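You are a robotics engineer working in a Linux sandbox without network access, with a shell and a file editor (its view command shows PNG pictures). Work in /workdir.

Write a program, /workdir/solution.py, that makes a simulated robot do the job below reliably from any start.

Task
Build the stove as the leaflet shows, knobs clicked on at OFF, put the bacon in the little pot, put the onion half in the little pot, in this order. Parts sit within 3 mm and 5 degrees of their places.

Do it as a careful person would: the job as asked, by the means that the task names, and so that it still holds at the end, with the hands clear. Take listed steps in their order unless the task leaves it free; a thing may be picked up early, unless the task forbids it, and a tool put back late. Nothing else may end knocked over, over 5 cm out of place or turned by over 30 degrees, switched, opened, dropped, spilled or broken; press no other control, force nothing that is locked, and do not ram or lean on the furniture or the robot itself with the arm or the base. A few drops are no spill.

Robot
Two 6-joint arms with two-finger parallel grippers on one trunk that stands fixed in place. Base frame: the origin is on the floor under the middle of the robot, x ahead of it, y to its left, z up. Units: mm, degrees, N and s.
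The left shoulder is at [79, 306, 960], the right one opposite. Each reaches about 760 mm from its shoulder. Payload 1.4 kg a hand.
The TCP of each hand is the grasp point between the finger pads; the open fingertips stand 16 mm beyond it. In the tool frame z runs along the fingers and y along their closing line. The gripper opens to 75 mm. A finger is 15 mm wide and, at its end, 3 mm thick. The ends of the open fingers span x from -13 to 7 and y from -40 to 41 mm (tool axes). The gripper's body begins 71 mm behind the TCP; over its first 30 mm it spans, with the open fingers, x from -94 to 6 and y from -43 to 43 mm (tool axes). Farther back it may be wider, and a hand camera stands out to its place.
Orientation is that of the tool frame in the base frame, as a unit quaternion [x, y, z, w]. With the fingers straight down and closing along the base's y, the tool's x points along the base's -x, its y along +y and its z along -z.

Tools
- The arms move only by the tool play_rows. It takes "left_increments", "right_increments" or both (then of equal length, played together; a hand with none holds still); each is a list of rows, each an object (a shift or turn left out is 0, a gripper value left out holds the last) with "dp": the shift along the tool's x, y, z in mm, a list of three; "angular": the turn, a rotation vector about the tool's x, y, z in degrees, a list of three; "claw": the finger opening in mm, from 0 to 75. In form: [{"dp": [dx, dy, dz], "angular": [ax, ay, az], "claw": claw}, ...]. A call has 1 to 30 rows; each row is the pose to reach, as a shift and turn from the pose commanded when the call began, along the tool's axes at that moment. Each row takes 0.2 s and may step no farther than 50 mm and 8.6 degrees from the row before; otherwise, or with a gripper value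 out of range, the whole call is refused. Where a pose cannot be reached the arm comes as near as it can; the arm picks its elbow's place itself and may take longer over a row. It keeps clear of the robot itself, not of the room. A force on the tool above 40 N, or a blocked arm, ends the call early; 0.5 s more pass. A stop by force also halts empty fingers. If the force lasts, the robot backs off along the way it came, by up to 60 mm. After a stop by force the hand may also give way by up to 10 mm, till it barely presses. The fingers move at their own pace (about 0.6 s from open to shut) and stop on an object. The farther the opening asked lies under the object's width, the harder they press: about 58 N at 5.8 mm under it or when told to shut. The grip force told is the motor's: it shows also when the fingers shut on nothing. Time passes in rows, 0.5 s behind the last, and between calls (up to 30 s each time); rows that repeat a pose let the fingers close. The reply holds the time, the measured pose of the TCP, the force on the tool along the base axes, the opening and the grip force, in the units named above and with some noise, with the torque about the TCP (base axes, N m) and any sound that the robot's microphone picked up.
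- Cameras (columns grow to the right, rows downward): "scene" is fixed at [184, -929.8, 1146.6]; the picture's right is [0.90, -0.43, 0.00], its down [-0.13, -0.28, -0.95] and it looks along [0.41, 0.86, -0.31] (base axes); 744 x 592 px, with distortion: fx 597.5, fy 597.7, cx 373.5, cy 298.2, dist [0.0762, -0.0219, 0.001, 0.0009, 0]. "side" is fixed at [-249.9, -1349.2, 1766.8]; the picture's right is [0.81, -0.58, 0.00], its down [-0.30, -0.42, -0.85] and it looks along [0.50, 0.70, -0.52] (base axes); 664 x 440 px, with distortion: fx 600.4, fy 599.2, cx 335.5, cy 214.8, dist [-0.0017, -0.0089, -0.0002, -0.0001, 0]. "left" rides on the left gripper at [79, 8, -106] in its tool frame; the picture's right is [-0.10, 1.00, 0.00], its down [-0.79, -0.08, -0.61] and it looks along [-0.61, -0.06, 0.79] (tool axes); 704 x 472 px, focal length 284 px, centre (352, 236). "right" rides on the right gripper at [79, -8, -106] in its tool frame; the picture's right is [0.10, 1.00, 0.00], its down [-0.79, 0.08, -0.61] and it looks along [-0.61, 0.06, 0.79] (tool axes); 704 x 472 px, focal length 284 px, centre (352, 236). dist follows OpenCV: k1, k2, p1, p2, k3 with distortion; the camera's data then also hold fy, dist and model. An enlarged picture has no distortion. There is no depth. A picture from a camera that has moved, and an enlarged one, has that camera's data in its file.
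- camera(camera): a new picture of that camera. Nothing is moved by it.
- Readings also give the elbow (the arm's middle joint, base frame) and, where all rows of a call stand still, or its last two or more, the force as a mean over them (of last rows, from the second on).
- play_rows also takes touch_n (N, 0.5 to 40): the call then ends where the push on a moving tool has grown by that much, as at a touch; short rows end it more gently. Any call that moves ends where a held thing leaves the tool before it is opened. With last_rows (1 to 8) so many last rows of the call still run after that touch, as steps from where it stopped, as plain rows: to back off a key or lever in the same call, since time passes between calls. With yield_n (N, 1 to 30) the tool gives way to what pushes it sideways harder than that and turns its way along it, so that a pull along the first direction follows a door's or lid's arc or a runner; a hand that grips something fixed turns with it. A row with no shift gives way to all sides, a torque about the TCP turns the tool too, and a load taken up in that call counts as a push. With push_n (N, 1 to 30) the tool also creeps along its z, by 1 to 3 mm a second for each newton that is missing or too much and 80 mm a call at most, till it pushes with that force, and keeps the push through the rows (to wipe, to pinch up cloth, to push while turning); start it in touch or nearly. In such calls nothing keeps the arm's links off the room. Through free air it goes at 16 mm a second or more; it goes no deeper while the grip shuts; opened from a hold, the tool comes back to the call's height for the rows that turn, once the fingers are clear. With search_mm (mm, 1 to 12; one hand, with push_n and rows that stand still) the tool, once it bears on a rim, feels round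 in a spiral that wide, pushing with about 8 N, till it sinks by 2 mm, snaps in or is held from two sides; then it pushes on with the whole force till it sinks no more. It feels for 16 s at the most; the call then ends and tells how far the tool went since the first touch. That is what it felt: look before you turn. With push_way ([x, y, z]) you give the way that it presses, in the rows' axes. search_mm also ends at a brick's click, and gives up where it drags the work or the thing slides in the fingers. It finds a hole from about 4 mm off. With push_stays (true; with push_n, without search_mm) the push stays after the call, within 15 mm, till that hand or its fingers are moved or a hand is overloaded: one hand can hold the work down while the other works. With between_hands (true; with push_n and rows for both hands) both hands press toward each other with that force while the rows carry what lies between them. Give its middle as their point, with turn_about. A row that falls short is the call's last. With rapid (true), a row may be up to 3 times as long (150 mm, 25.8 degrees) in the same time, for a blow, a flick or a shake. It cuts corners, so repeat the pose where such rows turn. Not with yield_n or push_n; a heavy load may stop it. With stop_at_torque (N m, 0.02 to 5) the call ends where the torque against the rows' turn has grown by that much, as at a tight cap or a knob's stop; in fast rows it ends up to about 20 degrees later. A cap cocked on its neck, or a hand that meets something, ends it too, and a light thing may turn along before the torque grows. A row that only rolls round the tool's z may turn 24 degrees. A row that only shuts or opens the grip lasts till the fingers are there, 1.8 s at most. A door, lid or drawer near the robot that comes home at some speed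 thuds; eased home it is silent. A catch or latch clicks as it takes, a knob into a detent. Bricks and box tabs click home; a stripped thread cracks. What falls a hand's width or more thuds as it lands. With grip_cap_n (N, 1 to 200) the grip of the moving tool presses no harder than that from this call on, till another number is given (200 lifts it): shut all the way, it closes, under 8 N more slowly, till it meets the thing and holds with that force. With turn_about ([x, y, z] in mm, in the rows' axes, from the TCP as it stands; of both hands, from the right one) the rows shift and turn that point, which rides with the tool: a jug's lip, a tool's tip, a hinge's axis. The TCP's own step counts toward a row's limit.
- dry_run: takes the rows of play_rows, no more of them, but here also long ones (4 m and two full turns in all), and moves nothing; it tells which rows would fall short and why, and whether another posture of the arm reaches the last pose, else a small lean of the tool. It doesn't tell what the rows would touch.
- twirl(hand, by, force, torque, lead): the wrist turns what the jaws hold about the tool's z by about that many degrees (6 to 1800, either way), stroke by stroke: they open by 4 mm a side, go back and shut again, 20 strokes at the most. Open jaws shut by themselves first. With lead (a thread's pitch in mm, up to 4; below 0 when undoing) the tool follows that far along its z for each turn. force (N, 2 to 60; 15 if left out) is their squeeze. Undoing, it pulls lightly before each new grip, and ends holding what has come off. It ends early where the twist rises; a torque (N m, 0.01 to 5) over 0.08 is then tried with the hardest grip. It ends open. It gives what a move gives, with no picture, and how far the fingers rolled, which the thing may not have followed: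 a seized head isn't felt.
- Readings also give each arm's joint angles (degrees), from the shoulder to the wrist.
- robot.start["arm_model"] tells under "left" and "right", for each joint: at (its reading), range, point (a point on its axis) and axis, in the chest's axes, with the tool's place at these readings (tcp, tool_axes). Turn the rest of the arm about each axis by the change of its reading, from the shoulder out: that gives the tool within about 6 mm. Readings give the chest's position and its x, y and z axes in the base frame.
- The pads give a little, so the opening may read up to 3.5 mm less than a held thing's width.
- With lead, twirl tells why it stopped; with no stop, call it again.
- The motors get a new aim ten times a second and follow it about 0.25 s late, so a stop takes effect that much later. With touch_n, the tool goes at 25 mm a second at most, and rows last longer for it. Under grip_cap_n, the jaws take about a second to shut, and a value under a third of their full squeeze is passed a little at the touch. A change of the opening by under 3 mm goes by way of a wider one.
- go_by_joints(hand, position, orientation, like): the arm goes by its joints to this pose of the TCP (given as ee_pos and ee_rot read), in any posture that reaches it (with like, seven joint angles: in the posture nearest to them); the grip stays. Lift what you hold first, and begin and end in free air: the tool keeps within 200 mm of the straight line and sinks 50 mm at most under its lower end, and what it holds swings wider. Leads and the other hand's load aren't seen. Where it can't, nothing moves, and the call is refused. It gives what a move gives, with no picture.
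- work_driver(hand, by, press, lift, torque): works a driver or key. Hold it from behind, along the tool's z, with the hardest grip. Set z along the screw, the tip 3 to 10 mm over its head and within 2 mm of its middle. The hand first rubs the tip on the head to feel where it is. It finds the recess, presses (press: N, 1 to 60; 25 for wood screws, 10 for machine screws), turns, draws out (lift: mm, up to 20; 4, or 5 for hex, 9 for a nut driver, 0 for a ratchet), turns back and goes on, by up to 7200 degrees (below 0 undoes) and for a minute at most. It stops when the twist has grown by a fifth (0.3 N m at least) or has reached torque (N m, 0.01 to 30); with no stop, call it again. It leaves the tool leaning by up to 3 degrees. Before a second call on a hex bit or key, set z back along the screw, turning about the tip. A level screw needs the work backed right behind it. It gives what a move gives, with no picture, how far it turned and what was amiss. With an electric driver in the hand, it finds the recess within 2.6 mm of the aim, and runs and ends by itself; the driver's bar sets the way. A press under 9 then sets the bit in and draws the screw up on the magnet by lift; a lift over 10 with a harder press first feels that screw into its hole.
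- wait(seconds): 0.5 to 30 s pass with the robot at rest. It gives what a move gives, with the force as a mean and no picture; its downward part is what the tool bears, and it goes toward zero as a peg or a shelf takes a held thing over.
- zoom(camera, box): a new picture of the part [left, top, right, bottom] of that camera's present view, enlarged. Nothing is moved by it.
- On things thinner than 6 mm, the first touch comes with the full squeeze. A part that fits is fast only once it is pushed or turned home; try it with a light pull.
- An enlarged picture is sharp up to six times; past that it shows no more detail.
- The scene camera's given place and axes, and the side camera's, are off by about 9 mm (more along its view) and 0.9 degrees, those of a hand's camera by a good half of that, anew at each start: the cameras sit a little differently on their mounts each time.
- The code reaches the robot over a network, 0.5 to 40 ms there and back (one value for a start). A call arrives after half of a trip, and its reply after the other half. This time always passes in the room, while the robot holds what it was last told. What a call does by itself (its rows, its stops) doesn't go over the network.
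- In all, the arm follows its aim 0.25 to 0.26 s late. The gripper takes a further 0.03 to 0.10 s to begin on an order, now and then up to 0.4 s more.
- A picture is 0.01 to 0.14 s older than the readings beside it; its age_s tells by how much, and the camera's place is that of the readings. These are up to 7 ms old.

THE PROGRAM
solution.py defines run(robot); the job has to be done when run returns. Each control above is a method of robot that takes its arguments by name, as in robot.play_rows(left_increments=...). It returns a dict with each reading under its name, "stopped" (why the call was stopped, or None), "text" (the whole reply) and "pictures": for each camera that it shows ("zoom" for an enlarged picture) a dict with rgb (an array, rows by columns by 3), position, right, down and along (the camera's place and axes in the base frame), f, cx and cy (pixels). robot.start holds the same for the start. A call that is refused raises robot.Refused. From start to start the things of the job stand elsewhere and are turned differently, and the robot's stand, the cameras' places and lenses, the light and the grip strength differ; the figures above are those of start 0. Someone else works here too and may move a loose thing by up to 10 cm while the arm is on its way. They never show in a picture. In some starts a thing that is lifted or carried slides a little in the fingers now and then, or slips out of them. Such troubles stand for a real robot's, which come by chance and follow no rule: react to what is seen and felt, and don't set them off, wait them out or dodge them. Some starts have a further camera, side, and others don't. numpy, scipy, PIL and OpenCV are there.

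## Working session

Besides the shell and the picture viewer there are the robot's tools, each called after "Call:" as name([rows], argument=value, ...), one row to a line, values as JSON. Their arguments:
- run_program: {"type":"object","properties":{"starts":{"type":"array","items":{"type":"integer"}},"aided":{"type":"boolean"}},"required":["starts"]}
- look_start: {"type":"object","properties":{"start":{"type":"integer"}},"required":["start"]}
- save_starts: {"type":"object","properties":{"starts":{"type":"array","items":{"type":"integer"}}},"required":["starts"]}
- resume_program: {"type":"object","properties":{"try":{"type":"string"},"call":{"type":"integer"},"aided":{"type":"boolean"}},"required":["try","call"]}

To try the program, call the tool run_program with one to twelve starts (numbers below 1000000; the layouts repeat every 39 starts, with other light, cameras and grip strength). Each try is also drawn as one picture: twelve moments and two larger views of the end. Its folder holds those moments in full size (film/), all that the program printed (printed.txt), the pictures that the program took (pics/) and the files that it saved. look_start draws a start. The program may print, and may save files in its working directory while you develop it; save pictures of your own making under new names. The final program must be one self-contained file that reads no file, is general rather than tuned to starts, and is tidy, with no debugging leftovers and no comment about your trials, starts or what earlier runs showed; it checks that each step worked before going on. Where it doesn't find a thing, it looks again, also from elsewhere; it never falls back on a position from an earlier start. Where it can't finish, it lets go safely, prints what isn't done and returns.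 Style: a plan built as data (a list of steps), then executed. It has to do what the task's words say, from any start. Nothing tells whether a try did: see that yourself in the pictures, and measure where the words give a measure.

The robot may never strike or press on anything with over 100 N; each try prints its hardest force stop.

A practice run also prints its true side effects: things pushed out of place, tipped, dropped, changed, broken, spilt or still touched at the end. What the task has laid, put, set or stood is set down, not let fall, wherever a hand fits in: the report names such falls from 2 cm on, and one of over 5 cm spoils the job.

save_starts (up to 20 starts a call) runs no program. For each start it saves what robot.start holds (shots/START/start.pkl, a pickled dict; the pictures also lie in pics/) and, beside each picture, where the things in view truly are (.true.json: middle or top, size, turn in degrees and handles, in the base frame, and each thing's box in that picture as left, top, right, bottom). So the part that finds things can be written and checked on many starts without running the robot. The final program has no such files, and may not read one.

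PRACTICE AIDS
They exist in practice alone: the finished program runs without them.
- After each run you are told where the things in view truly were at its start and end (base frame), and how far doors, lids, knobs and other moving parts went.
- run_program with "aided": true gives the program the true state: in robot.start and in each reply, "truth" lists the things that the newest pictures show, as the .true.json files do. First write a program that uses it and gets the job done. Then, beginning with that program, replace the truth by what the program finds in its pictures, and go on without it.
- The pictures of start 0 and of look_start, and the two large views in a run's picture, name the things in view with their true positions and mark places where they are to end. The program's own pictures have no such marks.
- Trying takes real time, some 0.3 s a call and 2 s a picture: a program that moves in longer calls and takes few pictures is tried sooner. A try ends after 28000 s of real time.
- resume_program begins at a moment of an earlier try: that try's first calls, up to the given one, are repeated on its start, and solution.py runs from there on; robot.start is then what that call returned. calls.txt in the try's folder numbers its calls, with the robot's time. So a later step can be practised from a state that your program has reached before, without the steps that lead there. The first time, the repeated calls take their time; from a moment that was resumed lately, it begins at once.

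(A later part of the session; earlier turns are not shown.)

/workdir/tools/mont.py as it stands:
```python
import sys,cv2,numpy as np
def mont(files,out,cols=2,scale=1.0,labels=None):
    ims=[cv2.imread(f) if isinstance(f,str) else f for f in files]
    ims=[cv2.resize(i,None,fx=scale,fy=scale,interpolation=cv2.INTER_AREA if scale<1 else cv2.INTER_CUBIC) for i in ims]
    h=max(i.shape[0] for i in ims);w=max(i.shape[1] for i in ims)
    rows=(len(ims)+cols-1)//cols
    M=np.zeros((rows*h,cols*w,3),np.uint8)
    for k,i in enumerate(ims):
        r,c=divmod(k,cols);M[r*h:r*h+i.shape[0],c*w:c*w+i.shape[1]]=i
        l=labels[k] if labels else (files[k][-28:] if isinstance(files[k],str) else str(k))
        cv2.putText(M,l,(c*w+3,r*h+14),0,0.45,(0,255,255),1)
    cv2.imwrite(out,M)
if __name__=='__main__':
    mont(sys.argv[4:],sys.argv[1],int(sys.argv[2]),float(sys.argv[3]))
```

```bash
cd /workdir; cat src/60_seeing.py src/70_planning.py
```

```text
# ---------------------------------------------------------------- finding things in pictures

GOOD_FIT, POOR_FIT, NO_FIT = 0.45, 0.36, 0.29
SLID = 1.25

# The tool's axes, turned so that z runs from the hand's camera to the TCP.
SIGHT_AXES = rot_y(-37)


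def best_fit(fits):
    return max(fits, key=lambda fit: fit.score, default=Fit(HOME, 0.0, 0, None))


def fit_stove_about(view, frame, turns, reach=60, bodies=((STOVE, HOME),), others=()):
    """The best fit of the stove within reach (mm) of a pose, turned by about one of the angles."""
    starts = slide(view, bodies, [frame @ pose(rot_z(yaw)) for yaw in turns], reach, others, grain=3, keep=3)
    fits = [refine([view], bodies, start, spread(15, 4), others, reach=8) for _, start in starts]
    return best_fit(fit for fit in fits if fit.count > 100)


def find_stove(view):
    """The best fit of the stove anywhere within reach."""
    places = floor_grid((250, -500), (800, 700), 16)
    origins = np.dstack([places, np.full(places.shape[:2], WORKTOP + STOVE_HEIGHT)])
    turns = [yaw + half for yaw in range(-12, 13, 6) for half in (0, 180)]
    yaws = range(0, 180, 12)
    likely = likely_places(colour_match([view], STOVE_COLOURS, origins, yaws), origins, yaws, 3)
    return best_fit(fit_stove_about(view, frame, turns) for _, frame in likely)


def fit_stove(scene, view):
    """The stove, with the parts that are fast on it, near where it is expected in the view."""
    arm, doubt = view.arm, np.sqrt(np.diag(scene.calibration.doubt(view)))
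    fast = [thing for thing in scene.built if thing.kind.name not in (POT.name, *FOOD)]
    bodies = [(STOVE, HOME)] + [(thing.kind.shape, thing.frame) for thing in fast]
    others = scene.bodies(arm.held, *fast) + ([(arm.held.kind.shape, arm.tool @ arm.grip)] if arm.held else [])
    if doubt[:3].max() > 80:
        return fit_stove_about(view, scene.stove, range(-32, 33, 4), 130, bodies, others)
    if doubt[:3].max() > 8:
        return fit_stove_about(view, scene.stove, range(-8, 9, 4), 60, bodies, others)
    prior = spread(3 * doubt[:3] + 1, 3 * doubt[3:] + 0.4)
    starts = slide(view, bodies, [scene.stove], 4 * doubt[:3].max() + 6, others, grain=2, keep=2)
    fits = [refine([view], bodies, scene.stove, prior, others, 6 if doubt[:3].max() > 3 else 3, start)
            for _, start in starts]
    return best_fit(fit for fit in fits if fit.count > 40)


def fit_near(view, kind, expected, prior, others, tries, reach):
    """The fit of a part that should be at expected; where that is poor, the tries are slid over the view."""
    bodies = [(kind.shape, HOME)]
    fit = refine([view], bodies, expected, prior, others, reach=2.5)
    if fit.score > GOOD_FIT + 0.15:
        return fit
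    return best_fit([fit] + [refine([view], bodies, start, 4 * prior, others, reach=2)
                             for _, start in slide(view, bodies, tries, reach, others, keep=4)])


def fit_in_hand(view, kind, tool, grip):
    """The fit of a held part: about as it was gripped, unless it has clearly turned or slid between the pads.

    How far away a small part is hardly shows, so this is let change only about as much as sliding down changes it.
    """
    def refined(start, mm, degrees):
        rates = np.kron(np.eye(2), tool[:3, :3]) @ lever(SIGHT_AXES, grip[:3, 3])
        prior = rates @ spread((mm, 0.7, min(mm, depth)), (2.5, degrees, 2.5)) @ rates.T
        return refine([view], bodies, tool @ grip, prior, reach=2.5, start=start)

    def worth(fit):
        return (fit.score - 0.25) * fit.count * (abs((inverse(tool) @ fit.frame @ inverse(grip))[1, 3]) < 3.5)

    bodies = [(kind.shape, HOME)]
    depth = math.inf if kind is POT else 0.6 + 4 * (tool[2, :3] @ SIGHT_AXES[:, 2]) ** 2
    kept = refined(None, 0.6, 2)
    turns = itertools.product((0, -4, 4), sorted(range(-24, 25, 4), key=abs), (0, -4, 4))
    tries = [tool @ pose(turn(angles)) @ grip for angles in turns] if kept.score < GOOD_FIT + 0.2 else [tool @ grip]
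    starts = [None] + [start for reach in (3, 14) for _, start in slide(view, bodies, tries, reach, keep=5)]
    slid = max((refined(start, 5, 10) for start in starts), key=worth)
    debug_note("   kept/slid", kept.score, kept.count, slid.score, slid.count, worth(slid) / max(worth(kept), 1))  #DBG
    return slid if worth(slid) > SLID * worth(kept) and slid.score > GOOD_FIT + 0.05 else kept


def fit_handles(views, fit, others, known=None):
    """The pot's fit turned to where its handles show clearly; else turned as known before, or with a poor score."""
    bodies, fixed = [(POT.shape, HOME)], spread(0.3, (0.2, 0.2, 4))
    fits = [refine(views, bodies, fit.frame @ pose(rot_z(yaw)), fixed, others, reach=2) for yaw in range(0, 180, 6)]
    worths, yaws = np.array([((turned.score - 0.3) * turned.count, yaw_of(turned.frame)) for turned in fits]).T
    best = np.argmax(worths)
    if worths[best] > worths[np.abs(wrap(yaws - yaws[best], 180)) > 10].max() + 8:
        return refine(views, bodies, fits[best].frame, spread(1.5, (0.5, 0.5, 2)), others, reach=1.5)
    if known is not None and length((fit.frame - known)[:2, 3]) < 8:
        return fit._replace(frame=fit.frame @ pose(rot_z(yaw_of(known) - yaw_of(fit.frame))))
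    return fit._replace(score=min(fit.score, POOR_FIT))


def find_board(scene, views, side):
    """The best fit of a board on that side of the stove."""
    middle, yaws = scene.stove[:2, 3] + [0, side * 390], range(-8, 9, 2)
    places = floor_grid(middle - 200, middle + 200, 4)
    origins = np.dstack([places, np.full(places.shape[:2], scene.table)])
    prior, others = spread((15, 15, 0.5), (0.1, 0.1, 3)), [(STOVE, scene.stove)]
    return best_fit(refine(views, [(BOARD, HOME)], frame, prior, others, reach=8)
                    for _, frame in likely_places(outline_match(views, BOARD_OUTLINE, origins, yaws), origins, yaws, 8))


def fit_part(scene, views, kind, frames, reach, others, keep=4):
    """The best fit of a part that rests as one of the frames does, within reach (mm) of there."""
    view, bodies, fits = views[0], [(kind.shape, HOME)], []
    eye = view.frame[:3, 3]
    for _, start in slide(view, bodies, frames, reach, others, grain=1.5, keep=keep):
        height = min(frames, key=lambda frame: np.abs(frame - start)[:3, :3].sum())[2, 3]
        place = eye + (start[:3, 3] - eye) * (height - eye[2]) / (start[2, 3] - eye[2])
        for rest in scene.rests(kind, place, yaw_of(start)):
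            if abs(lean_of(rest) - lean_of(start)) < 16:
                place = eye + (start[:3, 3] - eye) * (rest[2, 3] - eye[2]) / (start[2, 3] - eye[2])
                lean, slack = (6.0, 3.0) if lean_of(rest) > 1 else (0.6, 1.0)
                prior = spread((6, 6, slack), (lean, lean, 12 if kind.period else lean))
                fit = refine(views, bodies, pose(rest[:3, :3], place), prior, others, reach=2.5)
                fits.append(fit._replace(score=fit.score - 0.002 * lean))
    return best_fit(fits)


def fit_any_turn(scene, views, kind, place, reach, others):
    """The best fit of a part near a place, however it is turned."""
    yaws = range(0, kind.period, 15 if kind.radius < 40 else 8) or [0]
    frames = [rest for yaw in yaws for rest in scene.rests(kind, place, yaw)]
    fit = fit_part(scene, views, kind, frames, reach, others, keep=4 if kind.period else 2)
    if kind.period and kind is not POT and fit.score > 0.2:
        frames = [fit.frame @ pose(rot_z(yaw)) for yaw in yaws]
        fit = best_fit([fit, fit_part(scene, views, kind, frames, 2, others)])
    return fit


def fit_askew(view, kind, fit, others):
    """The fit as it is if it is good; else the best one near it, however the part leans."""
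    if fit.score > GOOD_FIT + 0.12 or not fit.count:
        return fit
    lean, bodies = math.degrees(math.atan(0.85 * BOARD_HEIGHT / kind.radius)), [(kind.shape, HOME)]
    leans = [turn(rot_z(way)[0] * lean * share) for way in range(0, 360, 30) for share in (0.5, 1.1)]
    yaws = yaw_of(fit.frame) + np.array([0, -7, 7] if kind.period else [0])
    frames = [fit.frame] + [pose(leant @ rot_z(yaw), fit.frame[:3, 3]) for leant in leans for yaw in yaws]
    free = best_fit(refine([view], bodies, start, spread(4, 5), others)
                    for _, start in slide(view, bodies, frames, 10, others, keep=6))
    return best_fit([fit, free._replace(score=free.score - 0.04)])


def clearest_views(views, kind, place, others):
    """The few views that show most of a part at that place, the best first."""
    def worth(view):
        return len(view.contour([(kind.shape, pose(None, place))], others)) / length(view.frame[:3, 3] - place)

    ranked = sorted(((worth(view), view) for view in views), key=lambda pair: -pair[0])
    return [view for value, view in ranked[:3] if value > 0.4 * ranked[0][0]]


def identify(scene, views, kinds, place, closely=False, itself=None):
    """The best (score, part) near a place for a part that lies in one of these ways."""
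    others = [(STOVE, scene.stove)] + [body for body in scene.bodies(itself) if length(body[1][:3, 3] - place) < 220]
    clear, found = clearest_views(views, kinds[0], place, others), [(0.0, Thing(kinds[0], shift(*place)))]
    for kind in kinds if clear else ():
        fit = fit_any_turn(scene, clear, kind, place, 25 if closely else 14, others)
        fit = fit_askew(clear[0], kind, fit, others) if closely else fit
        fit = fit_handles(clear, fit, others) if kind is POT and fit.score > 0.3 else fit
        found.append((fit.score, Thing(kind, fit.frame)))
    return max(found, key=lambda pair: pair[0])


def find_parts(scene, views, kinds):
    """What may be parts of these kinds, where no known thing is, as (colour match, score, part)."""
    low, high = scene.extent()
    origins = scene.grounded(floor_grid((max(low[0] - 110, 180), low[1] - 230), high + [0, 170], 5))
    found = []
    for match, frame in likely_places(colour_match(views, kinds[0].colours, origins, [0]), origins, [0], 16):
        if len(found) < scene.lacking(kinds[0].name) + 3 and match > 0.1 and not scene.taken(kinds[0], frame):
            found.append((match, *identify(scene, views, kinds, frame[:3, 3])))
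            debug_note("candidate", found[-1][2].kind.name, frame[:3, 3], match, found[-1][1], found[-1][2].frame[:3, 3], lean_of(found[-1][2].frame), yaw_of(found[-1][2].frame))  #DBG
    return found


# ---------------------------------------------------------------- choosing holds and routes

HOVER, FINGER_GAP = 50.0, 4.0
RELAY_COST, UNSAFE_COST = 9.0, 70.0

# The angles through which the open hand swings round a part that stands on its edge.
SWING = range(10, 61, 10)

# Heights above the pot's floor at which food may be let go where the hand does not fit in, with their costs.
DROPS, LONGEST_FALL = ((4, 0), (9, 1), (14, 3), (18, 7), (25, 26), (32, 32), (39, 40)), 40

# A place for a part: its pose on the stove, the turns that are as good, how high above it the part meets its
# guide, and its cost.
Goal = namedtuple("Goal", "seat turns entry cost")

# One carry. hold is the tool's pose on the part, landing the part's pose on the stove when it is set down.
Leg = namedtuple("Leg", "cost arm hold width landing entry final")


def crowding(blocks, tools, width):
    """The cost of each tool pose from how near the hand comes to obstacles."""
    free = gaps(blocks, tools, hand_points(width), enough=10.0)
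    return (1.5 * np.maximum(3 - free, 0) ** 2 + (10 - free) / 10).sum(0)


def opening(blocks, tool, width):
    """How far to open the fingers round a part, so that they have room on both their sides."""
    least = crowding(blocks, tool[None], width + 2 * FINGER_GAP)
    for gap in (10.0, 8.0, 6.0, 5.0):
        if crowding(blocks, tool[None], width + 3 * gap) < least + 1:
            return min(width + 2 * gap, OPEN)
    return width + 2 * FINGER_GAP


def way_in(tools):
    """The steepest direction along the pads, from which the fingers come down round a part."""
    return unit(UP - tools[..., :3, 1] * tools[..., 2:3, 1])


def posture_costs(arm, tools):
    """The cost of each tool pose from how awkward it is for the arm; endless if out of reach."""
    joints, raised = arm.joints_for(tools), arm.joints_for(shift(z=0.6 * HOVER) @ tools)
    elbow, sway, roll = (joints[..., k] - arm.offsets[k] for k in (2, 4, 5))
    costs = (np.maximum(62 - elbow, elbow - 130).clip(0) / 14) ** 2 + ((sway - 90) / 30) ** 2 + (roll / 70) ** 2
    for failed in arm.shunned:
        near = np.linalg.norm(tools[:, :3, 3] - failed[:3, 3], axis=1) < 30
        costs += 8 * near * np.exp(6 * ((tools[:, :3, :3] * failed[:3, :3]).sum((1, 2)) - 3))
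    lacking = np.maximum(4 - arm.spare(joints), 1 - arm.spare(raised)).clip(0)
    return np.where((arm.spare(joints) > 0) & (lacking < 9), costs + 5 * lacking, np.inf)


def hold_costs(arms, kind, frame, turns, blocks):
    """The cost of each hold on a part that stands at frame and is turned, by turn, arm, azimuth and variant."""
    tools, allowed = frame @ kind.holds.poses, np.isfinite(kind.holds.costs)
    wanted = np.any([np.roll(allowed, angle // AZIMUTHS.step, 0) for angle in turns], 0)
    costs = np.full((len(arms), *wanted.shape), np.inf)
    costs[:, wanted] = [posture_costs(arm, tools[wanted]) for arm in arms]
    for width in np.unique(kind.holds.widths) if blocks else ():
        chosen = (costs.min(0) < 25) & (kind.holds.widths == width)
        near, opened = tools[chosen], width + 2 * FINGER_GAP
        near[:, :3, 3] += 30 * way_in(near)
        costs[:, chosen] += np.maximum(crowding(blocks, tools[chosen], opened), crowding(ROBOT_BLOCKS, near, opened))
        costs[:, ~chosen & (kind.holds.widths == width)] = np.inf
    return np.array([np.roll(costs, -angle // AZIMUTHS.step, 1) for angle in turns])


def touching(kind, place, rotation):
    """The pose of a part that touches down, so turned, with its middle over a place."""
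    height = kind.radius * length(rotation[2, :2]) + kind.height / 2 * abs(rotation[2, 2])
    return pose(rotation, place + height * UP) @ shift(z=-kind.height / 2)


def take_costs(scene, arms, thing):
    """The cost of taking a part where it lies, by arm, azimuth and variant."""
    return hold_costs(arms, thing.kind, thing.frame, [0], scene.blocks(thing))[0] + thing.kind.holds.costs


def put_costs(scene, arms, thing, goals):
    """Pairs of a goal that is worth a thought and the cost of each hold on the part there."""
    blocks, pairs, least = scene.blocks(thing), [], np.inf
    for goal in sorted(goals, key=lambda goal: goal.cost):
        if goal.cost < least + 4:
            put = 2 * hold_costs(arms, thing.kind, scene.stove @ goal.seat, goal.turns, blocks) + goal.cost
            pairs.append((goal, put))
            least = min(least, (put + thing.kind.holds.costs).min())
    return pairs


def rough_cost(scene, arms, thing, goals):
    """About what it will cost to bring a part to one of these goals, in one hold or in two."""
    take = take_costs(scene, arms, thing)
    put = np.min([costs.min(0) for _, costs in put_costs(scene, arms, thing, goals)], 0)
    return min((take + put).min(), take.min() + RELAY_COST + (put + thing.kind.holds.costs).min(), UNSAFE_COST)


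def plan_leg(scene, arms, thing, goals, inertia):
    """The next carry on a part's cheapest way to one of its goals.

    Where no hand can take it there in one hold, it is first set down where it can be taken anew.
    inertia is the cost of a hold that lies far from where its arm is now.
    """
    kind, blocks, take = thing.kind, scene.blocks(thing), take_costs(scene, arms, thing)
    take += [inertia * np.minimum(np.abs(arm.joints_for(thing.frame @ kind.holds.poses) - arm.joints).sum(-1) / 90, 1)
             for arm in arms]

    def cheapest(costs, goal, final):
        which, arm, azimuth, variant = np.unravel_index(np.argmin(costs), costs.shape)
        return Leg(costs.min(), arms[arm], kind.holds.poses[azimuth, variant], kind.holds.widths[variant],
                   goal.seat @ pose(rot_z(goal.turns[which])), goal.entry, final)

    puts = put_costs(scene, arms, thing, goals)
    legs = [cheapest(take + put, goal, True) for goal, put in puts]
    finish = np.min([put.min(0) for _, put in puts], 0) + kind.holds.costs

    def relay(spot, lean, obstacles):
        seat, turns = touching(kind, spot, rot_y(-lean)), range(0, 360 if lean else kind.period or 360, 10)
        there = hold_costs(arms, kind, shift(*spot), turns, obstacles)
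        onward = (there + finish).min((1, 2, 3), keepdims=True) + RELAY_COST + lean
        there = hold_costs(arms, kind, seat, turns, obstacles) if lean else there
        return cheapest(take + there + onward, Goal(inverse(scene.stove) @ seat, turns, 0.0, 0.0), False)

    for lean in (0, 20):
        if min(leg.cost for leg in legs) > take.min() + finish.min() + RELAY_COST + lean:
            bounds = sorted(((relay(spot, lean, []).cost, *spot) for spot in scene.free_spots(thing)))
            for bound, *spot in bounds[:25]:
                if bound + 2 < min(leg.cost for leg in legs):
                    legs.append(relay(np.array(spot), lean, blocks))
    return min(legs, key=lambda leg: leg.cost)


def eased_landing(scene, leg):
    """The landing of a part that may have slid or turned in the fingers, put right as far as the hand has room.

    Food keeps its turn and may end a little aside or be let go a little higher. Other parts may only lean.
    """
    arm, kind, landing = leg.arm, leg.arm.held.kind, scene.stove @ leg.landing
    middle = shift(z=kind.height / 2)
    slid, turned = difference(landing @ leg.hold @ arm.grip @ middle, landing @ middle).reshape(2, 3)
    if leg.final and kind.name in FOOD:
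        offs = np.array([np.r_[height * UP + share * slid, turned] for height in range(5) for share in (0, 0.5, 1)])
    else:
        rise = kind.radius * math.sin(math.radians(length(turned[:2])))
        offs = np.outer(np.linspace(0, 1, 4), [0, 0, rise, *turned[:2], 0])
    landings = np.array([nudged(landing @ middle, off) @ inverse(middle) for off in offs])
    costs = crowding(scene.blocks(arm.held), shift(z=-1) @ landings @ inverse(arm.grip), arm.width + 2 * FINGER_GAP)
    return landings[np.argmin(costs + offs ** 2 @ [0.3, 0.3, 0.5, 0.15, 0.15, 0])]


def goals_over(scene, kind, place, cost=0.0):
    """The goals for a piece of food over a place, given from the pot's middle; low and level ones cost least."""
    floor, goals = carry(scene.stove @ scene.pot.frame, POT_FLOOR * UP), []
    for (drop, fall_cost), lean in itertools.product(DROPS, (0, 18, 36)):
        seat = touching(kind, floor + place + drop * UP, rot_y(-lean))
        if carry(seat, UP * kind.height / 2)[2] - kind.height / 2 - floor[2] < LONGEST_FALL:
            entry = POT.height - POT_FLOOR - drop
            goals.append(Goal(inverse(scene.stove) @ seat, ALL_ROUND, entry, cost + fall_cost + lean / 2.5))
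    return goals


def goals_in_pot(scene, arms, kind):
    """The goals for a piece of food. It keeps off the other piece, or leaves a place that is easy to reach for it."""
    def by_wall(food):
        return circle(POT_FLOOR_RADIUS - food.radius - 4, 0)

    def is_other(food):
        return food.name in FOOD and food.name != kind.name

    def with_other(place, food, there, cost):
        return cost + max(food.radius + kind.radius + 1 - length((there - place)[:2]), 0) ** 2 / 2

    middle = (scene.stove @ scene.pot.frame)[:3, 3]
    inside = [(food, frame[:3, 3] - middle, 0.0) for food, frame in scene.things(*scene.loose) if is_other(food)]
    to_come = [(thing.kind, there, rough_cost(scene, arms, thing, goals_over(scene, thing.kind, there)))
               for thing in scene.loose if is_other(thing.kind) for there in by_wall(thing.kind)]
    places = np.vstack([by_wall(kind), circle(19, 0)[:12 * len(inside)]])
    costs = [min((with_other(place, *other) for other in inside + to_come), default=0.0) for place in places]
    return [goal for place, cost in zip(places, costs) for goal in goals_over(scene, kind, place, cost - min(costs))]


def goals_on_edge(scene, arms, thing):
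    """The goals for a part that lies upside down: on its edge, where a hand has most room to swing round it."""
    kind, spots, blocks = thing.kind, scene.free_spots(thing), scene.blocks(thing)
    seats = np.array([touching(kind, spot, rot_z(azimuth) @ rot_y(90)) for spot in spots for azimuth in ALL_ROUND])
    ends = [seats @ pose(pointing(0, tilt), UP * kind.height / 2) @ shift(z=-10.5) for tilt in (50, 58 + SWING[-1])]
    costs = np.min([sum(posture_costs(arm, tools) for tools in ends) for arm in arms], 0)
    costs += sum(crowding(blocks, tools, OPEN) for tools in ends)
    return [Goal(inverse(scene.stove) @ seats[i], ALL_ROUND, 0.0, costs[i]) for i in np.argsort(costs)[:20]]


def goals_of(scene, arms, step, thing):
    if thing.kind.upright:
        return goals_on_edge(scene, arms, thing)
    if step.seat is None:
        return goals_in_pot(scene, arms, thing.kind)
    return [Goal(step.seat, range(0, 360, thing.kind.period or 10), step.entry, 0.0)]


def leg_for(scene, arms, thing, step, inertia):
    """The next carry of a part in a step. If it leans so that no hand can take it squarely, it counts as level."""
    leg = plan_leg(scene, arms, thing, goals_of(scene, arms, step, thing), inertia)
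    if leg.cost > UNSAFE_COST and 1 < lean_of(thing.frame) < 16:
        thing.frame = levelled(thing.frame)
        return leg_for(scene, arms, thing, step, inertia)
    return leg
```

```bash
cd /workdir; cat src/55_scene.py src/90_run.py; cat dev/x_flip.py; cat dev/t_flip7.py; cat tools/build.py
```

```text
# ---------------------------------------------------------------- what stands where

ROBOT_BLOCKS = [Block(shift(39), 866, (125, 434), 10)] + [
    Block(pose(None, shoulder(side)), 100, radius=70) for side in SIDES.values()]
WORKTOP = 740.0
FAR = (3000.0, 3000.0)


class Thing:
    """A part: loose, with its pose in the base frame, or built in, with its pose on the stove.

    For each time that it did not sit right, misses holds the pose of the hand that let it go and how far it was off.
    """

    def __init__(self, kind, frame):
        self.kind, self.frame, self.let_go_by, self.misses = kind, frame, HOME, []


def beside(block, points):
    """How far points lie outside a block's outline, and how high above its top."""
    local = carry(inverse(block.frame), points)
    outside = np.abs(local[..., :2]) - block.half
    distance = np.linalg.norm(np.maximum(outside, 0), axis=-1) + np.minimum(outside.max(-1), 0) - block.radius
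    return np.abs(distance) - block.wall if block.wall else distance, local[..., 2] - block.top


def placed(blocks, frame):
    return [block._replace(frame=frame @ block.frame) for block in blocks]


def gaps(blocks, tools, points, enough=30.0):
    """The gap between each block and points (with their padding) that ride with each of the tool poses."""
    world = points[:, :3] @ tools[:, :3, :3].transpose(0, 2, 1) + tools[:, None, :3, 3]
    result = np.full((len(blocks), len(tools)), enough)
    x, y, z = world.transpose(2, 0, 1).astype(np.float32)
    margin = (points[:, 3] + enough).astype(np.float32)
    for row, block in zip(result, blocks):
        (a, b, c), (cx, cy, cz) = block.frame[:3, 2].tolist(), block.frame[:3, 3].tolist()
        size = math.hypot(*block.half) + block.radius + block.wall + margin + 40 * math.hypot(a, b)
        near = ((np.abs(x - cx) < size) & (np.abs(y - cy) < size)
                & (a * x + b * y + c * z < a * cx + b * cy + c * cz + block.top + margin))
        which, point = np.nonzero(near)
        np.minimum.at(row, which, np.maximum(*beside(block, world[which, point])) - points[point, 3])
    return result


class Scene:
    """All that the robot knows of the table."""

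    def __init__(self, calibration):
        self.calibration, self.boards, self.loose, self.built = calibration, [], [], []

    @property
    def stove(self):
        return self.calibration.stove

    @property
    def table(self):
        return self.stove[2, 3] - STOVE_HEIGHT

    @property
    def pot(self):
        return next(thing for thing in self.built if thing.kind is POT)

    def things(self, *without):
        """Kind and pose in the base frame of each part."""
        return ([(thing.kind, thing.frame) for thing in self.loose if thing not in without]
                + [(thing.kind, self.stove @ thing.frame) for thing in self.built if thing not in without])

    def build_in(self, thing, seat):
        self.loose.remove(thing)
        self.built.append(thing)
        thing.frame = seat

    def lacking(self, name=None):
        """How many parts, or how many of that name, are not known."""
        known = [kind.name for kind, _ in self.things()]
        return sum(number - known.count(kinds[0].name) for kinds, number in PARTS if name in (None, kinds[0].name))

    def taken(self, kind, frame):
        """Whether a known part is in the way of one that would lie there."""
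        return any(length((place - frame)[:2, 3]) < 0.82 * (other.radius + kind.radius)
                   for other, place in self.things()
                   if other.name == kind.name or place[2, 3] + other.height > frame[2, 3] + 4)

    def bodies(self, *without):
        return [(kind.shape, frame) for kind, frame in self.things(*without)]

    def extent(self):
        """Two corners of the part of the table that the stove and the boards take up."""
        corners = np.vstack([carry(self.stove, rectangle(*STOVE_HALF, 0))]
                            + [carry(board, rectangle(*BOARD_HALF, 0)) for board in self.boards])
        return corners.min(0)[:2], corners.max(0)[:2]

    def blocks(self, without=None):
        """All obstacles. The hand stays in front of the leaflet and the clutter, and near the boards."""
        low, high = self.extent()
        blocks = ROBOT_BLOCKS + placed(STOVE_BLOCKS, self.stove) + [
            Block(HOME, self.table, FAR),
            Block(pose(rot_y(-63), (high[0] + 25, 0, self.table)), 0, FAR),
            Block(pose(rot_x(90), (0, high[1] + 170, 0)), 0, FAR),
            Block(pose(rot_x(-90), (0, low[1] - 300, 0)), 0, FAR)]
        for board in self.boards:
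            blocks += placed(BOARD_BLOCKS, board)
        for kind, frame in self.things(without):
            blocks += placed(kind.blocks, frame)
        return blocks

    def ledges(self):
        """The level faces over the table on which a part may lie: the boards, the stove and what is built on it."""
        built = [Block(self.stove @ thing.frame, POT_FLOOR if thing.kind is POT else thing.kind.height,
                       radius=thing.kind.radius) for thing in self.built if thing.kind.name not in FOOD]
        return [BOARD_BLOCKS[0]._replace(frame=at) for at in self.boards] + placed(STOVE_BLOCKS, self.stove) + built

    def grounded(self, places):
        """Points on the surface at these places (x, y)."""
        points = np.concatenate([places, np.full_like(places[..., :1], self.table)], -1)
        for ledge in self.ledges():
            points[..., 2] = np.where(beside(ledge, points)[0] < 0, ledge.frame[2, 3] + ledge.top, points[..., 2])
        return points

    def rests(self, kind, place, yaw):
        """The poses in which a part may lie about there: flat, or leaning on a board's edge."""
        round_about = self.grounded(place[:2] + np.vstack([circle(11, 0), 0 * UP])[:, :2])
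        frames = [pose(rot_z(yaw), (*place[:2], level)) for level in np.unique(round_about[:, 2])]
        for ledge in self.ledges()[:len(self.boards)]:
            distance, *steps = beside(ledge, np.r_[place[:2], 0] + np.eye(4, 3, -1)[:3])[0]
            outward = unit(np.r_[np.array(steps) - distance, 0])
            profile = kind.shape.edges[:, :3] @ np.c_[outward @ rot_z(yaw), UP]
            extent = -profile[profile[:, 1] < BOARD_HEIGHT - 1, 0].min()
            for lean in range(3, 40) if -8 < distance < extent + 3 else ():
                away, height = (profile @ rot_z(lean)[:2, :2]).T
                if (height[away < -np.clip(distance, 2, extent - 3)] - height.min() > BOARD_HEIGHT - 0.3).all():
                    rotation = turn(np.cross(UP, outward) * lean) @ rot_z(yaw)
                    frames.append(pose(rotation, (*place[:2], self.table - height.min())))
                    break
        return frames

    def free_spots(self, thing):
        """Flat places between and on the boards where a part can be set down for a while."""
        low, high = self.extent()
        radius = thing.kind.radius
        spots = self.grounded(floor_grid(low + [radius - 35, radius], high - radius, 30).reshape(-1, 2))
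        rim = self.grounded(spots[:, None, :2] + circle(radius + 6, 0)[:, :2])
        free = (np.ptp(rim[..., 2], axis=1) < 1) & (spots[:, 2] < self.table + 2 * BOARD_HEIGHT)
        for block in self.blocks(thing):
            distance, height = beside(block, spots)
            free &= (distance > radius + (14 if thing.kind is not POT else 26)) | (height > -1) | (
                (height > -BOARD_HEIGHT - 1) & (distance > radius + 6))
        return spots[free]


# ---------------------------------------------------------------- the plan

# seat is the part's pose on the stove (None: in the pot); entry is how high above it the part meets its guide.
# A step marked again looks at a part that is in its place already, and sets it anew only if it has shifted.
Step = namedtuple("Step", "words name seat entry again", defaults=(False,))

PLAN = [
    Step("click the left knob on at OFF", KNOB.name, shift(*STEMS[0], 3.3), 12.7),
    Step("click the right knob on at OFF", KNOB.name, shift(*STEMS[1], 3.3), 12.7),
    Step("put an alloy base on the left tube", BASE.name, shift(*BURNERS[0], 5.0), 14.2),
    Step("put an alloy base on the right tube", BASE.name, shift(*BURNERS[1], 5.0), 14.2),
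    Step("put a brass ring on the left base", RING.name, shift(*BURNERS[0], 16.6), 6.6),
    Step("put a brass ring on the right base", RING.name, shift(*BURNERS[1], 16.6), 6.6),
    Step("put a black cover on the left ring", COVER.name, shift(*BURNERS[0], 23.8), 4.5),
    Step("put a black cover on the right ring", COVER.name, shift(*BURNERS[1], 23.8), 4.5),
    Step("put a pan support round the left burner", SUPPORT.name, shift(*BURNERS[0], 0.0), 4.9),
    Step("put a pan support round the right burner", SUPPORT.name, shift(*BURNERS[1], 0.0), 4.9),
    Step("put the little pot on the right support", POT.name, shift(*BURNERS[1], 49.9), 0.0),
    Step("put the bacon in the little pot", BACON.name, None, 0.0),
    Step("put the onion half in the little pot", ONION.name, None, 0.0),
    Step("see that the little pot still sits right", POT.name, shift(*BURNERS[1], 49.9), 0.0, True),
]


def run(robot):
    robot = debug_start(robot)  #DBG
    builder, done = Builder(robot), 0
    if builder.persist(builder.survey):
        while done < len(PLAN) and builder.persist(builder.work_on, PLAN[done]):
            done += 1
    builder.persist(builder.retire)
    for step in PLAN[done:]:
        print("not done:", step.words)
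def ways_of_lying(kind): return (kind,)
def _truth(b,thing,tag):
    v=b.look_down(b.working,thing.frame[:3,3],115,size=140); T=v.truth
    if isinstance(T,dict): T=T.get('things',T)
    c=[t for t in T or [] if t['name']==TRUE_NAMES[thing.kind.name] and 'centre' in t]
    if c:
        t=min(c,key=lambda t:length((np.array(t['centre'])-thing.frame[:3,3])[:2])); debug_note('RESULT',tag,thing.kind.name,'#%d'%v.index,t['centre'],t['tilt'],thing.frame[:3,3])
    else: debug_note('RESULT',tag,'none')
def _turn(b,thing,step,tag):
    first=thing.kind
    def one():
        if thing not in b.scene.loose: return False
        b.begun=thing; b.work_on(step)
        return True if thing.kind is not first else None
    ok=b.persist(one)
    if ok: _truth(b,thing,tag)
    return ok
def _run(robot):
    robot=debug_start(robot); b=Builder(robot); sc=b.scene
    if not b.persist(b.survey): return
    RT=RING._replace(upright=RING); ALLK.append(RT)
    for K,F,step in ((BASE,BASE_ON_TOP,PLAN[2]),(COVER,COVER_ON_TOP,PLAN[6]),(RING,RT,PLAN[4])):
        P=K._replace(upright=F); ALLK.append(P)
        thing=min((t for t in sc.loose if t.kind is K),key=lambda t:t.frame[0,3]); thing.kind=P
        if _turn(b,thing,step,'to flipped') and K is not RING: _turn(b,thing,step,'to upright')
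    b.persist(b.retire)
exec(open('/workdir/dev/load.py').read())
import os
class Sc:
    def __init__(s,f): s.f=f
    def rests(s,kind,place,yaw): return [pose(s.f[:3,:3]@rot_z(yaw-yaw_of(s.f)),(*place[:2],s.f[2,3]))]
runs=sorted(os.path.basename(p) for p in glob.glob('/workdir/runs/05[01]_*'))[int(sys.argv[1])::2]
for run in runs:
    L=getlog(run)
    for F in [F for F in L['fits'] if F['what']=='inspect' and 7<=F['kind']<=9][:2]:
        v=logview(L,F['i']); o=[(ALLK[i].shape if i<10 else STOVE,f) for i,f in F['others']]
        f=[fit_any_turn(Sc(F['frame']),[v],k,F['frame'][:3,3],25,o) for k in ALLK[7:10]]
        a=np.argmax([x.score for x in f]); b=np.argmax([(x.score-.25)*x.count for x in f])
        print(run,F['kind']-7,'%.2f'%F['score'],[('%.2f/%d'%(x.score,x.count)) for x in f],a,b,'' if a==b else 'DIFF',flush=True)
import glob,sys
final='final' in sys.argv
extra=[a for a in sys.argv[1:] if a.endswith('.py')]
text=''.join(open(f).read() for f in sorted(glob.glob('/workdir/src/*.py')))
if final: text=''.join(l for l in text.splitlines(True) if not l.rstrip().endswith('#DBG')).rstrip()+'\n'
else: text+='\n\n'+open('/workdir/dev/debug.py').read()+''.join('\n\n'+open(f).read() for f in extra)
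open('/workdir/solution.py','w').write(text); compile(text,'solution.py','exec'); print(len(text.splitlines()),'lines')
```

```bash
cd /workdir; cp final_052.py solution.py; cat dev/debug.py; cat dev/load.py; cat tools/ed.py
```

```text
import pickle,time
np.set_printoptions(precision=2,suppress=True,linewidth=200)
DBG=dict(follow=[],looks=[],notes=[])
def debug_follow(arm,motors,ways,path,push):
    DBG['follow'].append(dict(h=arm.hand,want=motors,ways=ways,got=arm.motors.copy(),order=arm.order.copy(),path=np.array(path),held=arm.held.kind.name if arm.held else None,grip=arm.grip,push=push,trim=arm.trim.copy(),clock=arm.reply['clock'],force=arm.reply[arm.hand+'_wrist_force']))
def debug_look(arm,view,picture,reply):
    view.truth=reply.get('truth')
    view.index=len(DBG['looks'])
    DBG['looks'].append(dict(h=arm.hand,pic={k:(v if k!='rgb' else cv2.imencode('.png',v)[1]) for k,v in picture.items()},angles=view.angles,frame=view.frame.copy(),width=arm.width,mount=arm.mount,tool=arm.tool,truth=view.truth))
def debug_save(robot,**more):
    pickle.dump(dict({k:v for k,v in DBG.items() if k!='file'},start=robot.start,**more),open('log.pkl','wb'))
def debug_note(*what):
    def fmt(x):
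        if isinstance(x,(float,np.floating)): return '%.2f'%x
        if isinstance(x,(list,tuple)): return '('+' '.join(fmt(y) for y in x)+')'
        return str(x)
    line=' '.join(fmt(x) for x in what); DBG['notes'].append(line)
    if DBG.get('echo'): print(line)
    if DBG.get('file'): DBG['file'].write(line+'\n'); DBG['file'].flush()
def debug_play(arm,reply):
    extra=[l for l in reply['text'].splitlines() if not l.startswith(('clock','left_','right_','chest ','left joints','right joints','stops so far','truth'))]
    if reply['stopped'] or extra: debug_note('   REPLY',reply['stopped'],extra,[k for k in reply if not k.startswith(('clock','left','right','chest ','text','stopped','pictures','truth'))])
def debug_start(robot):
    DBG['file']=open('dbg.txt','w'); DBG['t0']=time.time(); DBG['fits']=[]; return Spy(robot)
def debug_fit(what,view,kind,fit,expected,others,axes=None):
    d=difference(fit.frame,expected)
    if axes is not None: d=np.kron(np.eye(2),axes[:3,:3]).T@d
    debug_note('  ',what,'#%d'%view.index,kind.name,fit.score,int(fit.count),d,'lean',lean_of(fit.frame),'z',fit.frame[2,3])
    if what=='check' and getattr(view,'truth',None): debug_truth(view.truth,kind,fit,expected,axes)
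    if 'fits' in DBG: DBG['fits'].append(dict(what=what,i=view.index,kind=KINDS_BY_NAME(kind),frame=fit.frame,expected=expected,view=view.frame.copy(),score=fit.score,others=[(SHAPE_INDEX(s),f) for s,f in others]))
ALLK=[KNOB,BASE,RING,COVER,SUPPORT,POT,ONION,BACON,BACON_ON_SIDE,BACON_ON_END,BASE_ON_TOP,COVER_ON_TOP]
def KINDS_BY_NAME(kind): return [k is kind for k in ALLK].index(True)
def SHAPE_INDEX(shape): return ([k.shape is shape for k in ALLK]+[shape is STOVE,True]).index(True)
class Spy:
    def __init__(s,robot): s.r=robot; s.start=robot.start; s.Refused=robot.Refused; DBG['calls']=[]
    def __getattr__(s,name):
        def call(**kw):
            rep=getattr(s.r,name)(**kw); DBG['calls'].append((name,kw,{k:v for k,v in rep.items() if k!='pictures'})); return rep
        return call
TRUE_NAMES={'alloy base':'alloy ring base','black cover':'black flame cover','brass ring':'brass flame ring','knob':'stove knob'}
def debug_truth(T,kind,fit,expected,stove):
    try:
        if isinstance(T,dict): T=T.get('things',T)
        st=[t for t in T if t['name']=='table stove'][0]; S=pose(rot_z(st['yaw']),(*st['centre'][:2],792))
        if stove is None: return
        want=inverse(stove)@expected
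        c=[(carry(inverse(S),t['centre'])-want[:3,3],t) for t in T if t['name']==TRUE_NAMES.get(kind.name,kind.name) and 'centre' in t]
        d,t=min(c,key=lambda p:length(p[0][:2]))
        debug_note('      TRUE',kind.name,d[:2],'z',t['centre'][2],'yaw',float(wrap(t['yaw']-st['yaw']-yaw_of(want),kind.period or 1)),'tilt',t['tilt'])
    except Exception as e: debug_note('      no truth',repr(e))
_run=run
def run(robot):
    try: _run(robot)
    finally: debug_save(robot)
import glob,sys,pickle,time
from collections import Counter
sys.path[:0]=['/workdir/tools','/workdir/dev']
for _f in sorted(glob.glob('/workdir/src/*.py')):
    exec(compile(open(_f).read(),_f,'exec'))
np.set_printoptions(precision=2,suppress=True,linewidth=200)
from mont import mont
def draw(view,bodies,others=(),img=None,col=(0,255,0),k=1,r=1):
    im=cv2.resize(view.rgb[...,::-1],None,fx=k,fy=k,interpolation=cv2.INTER_CUBIC) if img is None else img
    rows=view.contour(bodies,others)
    for p in view.project(rows[:,:3]): cv2.circle(im,tuple(np.round(((p+.5)*k-.5)*16).astype(int)),int(16*r),col,-1,cv2.LINE_AA,4)
    return im
def crop(view,im,frame,rad,k=1,out=460):
    c=carry(inverse(view.frame),frame[:3,3]); p=view.pixels(c)*k; s=rad*view.f/c[2]*k
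    M=np.array([[out/2/s,0,out/2-p[0]*out/2/s],[0,out/2/s,out/2-p[1]*out/2/s]])
    return cv2.warpAffine(im,M,(out,out),flags=cv2.INTER_AREA if s>out/2 else cv2.INTER_CUBIC)
exec(open('/workdir/dev/debug.py').read())
def getlog(run):
    L=pickle.load(open(glob.glob(f'/workdir/runs/{run}/log.pkl')[0],'rb'))
    return L
def logview(L,i):
    l=L['looks'][i]; p=dict(l['pic'],rgb=cv2.imdecode(l['pic']['rgb'],1)); v=View(p,l['frame']); v.blind=gripper_mask(v,l['frame']@inverse(l['mount']),l['width']); v.angles=l['angles']; v.index=i; v.l=l; return v
class FakeRobot:
    def __init__(s,start): s.start=start
NAMES={'alloy ring base':BASE,'bacon':BACON,'black flame cover':COVER,'brass flame ring':RING,'little pot':POT,'onion half':ONION,'pan support':SUPPORT,'stove knob':KNOB}
def truth(s):
    from lay import things
    return things(s%39)
def survey_views(s,calibrated=True):
    L=getlog(f'009_start{s}'); cal=Calibration(); arms={h:Arm(FakeRobot(L['start']),h,cal) for h in SIDES}
    if calibrated:
        cal.state=L['state'].copy(); cal.covariance=L['cov'].copy(); cal.errors(1)[3]=0; cal.errors(-1)[3]=0
    V=[]
    for i,l in enumerate(L['looks']):
        v=logview(L,i); v.arm=arms[l['h']]; v.arm.place(v); V.append(v)
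    return cal,arms,V
def replay_survey(run,n=14):
    """calibrate on the first n looks of a log; gives scene, views"""
    L=getlog(run); cal=Calibration(); arms={h:Arm(FakeRobot(L['start']),h,cal) for h in SIDES}; V=[]
    for i,l in enumerate(L['looks'][:n]):
        v=logview(L,i); v.arm=arms[l['h']]; v.arm.place(v); V.append(v)
    sc=Scene(cal); found=[(find_stove(v),v) for v in V[:4]]
    fit,v=max(found,key=lambda p:(p[0].score-.3)*p[0].count); cal.put_stove(fit.frame); cal.absorb(v,fit)
    for i in (4,5,6,0,1,2,3,11,12,13,7,8,9,10):
        v=V[i]; cal.moved(v.arm.side,math.inf); v.arm.place(v); f=fit_stove(sc,v)
        if f.score>.5: cal.absorb(v,f)
    for s in (1,-1): cal.moved(s,math.inf)
    for v in V: v.arm.place(v)
    return sc,V
def sub(p,*pairs):
    p='/workdir/src/'+p; s=open(p).read()
    for a,b in pairs:
        if isinstance(a,tuple):
            i=s.index(a[0]); j=s.index(a[1],i) if a[1] else len(s); s=s[:i]+b+s[j:]
        else:
            assert s.count(a)==1,(p,a,s.count(a)); s=s.replace(a,b)
    open(p,'w').write(s)
```

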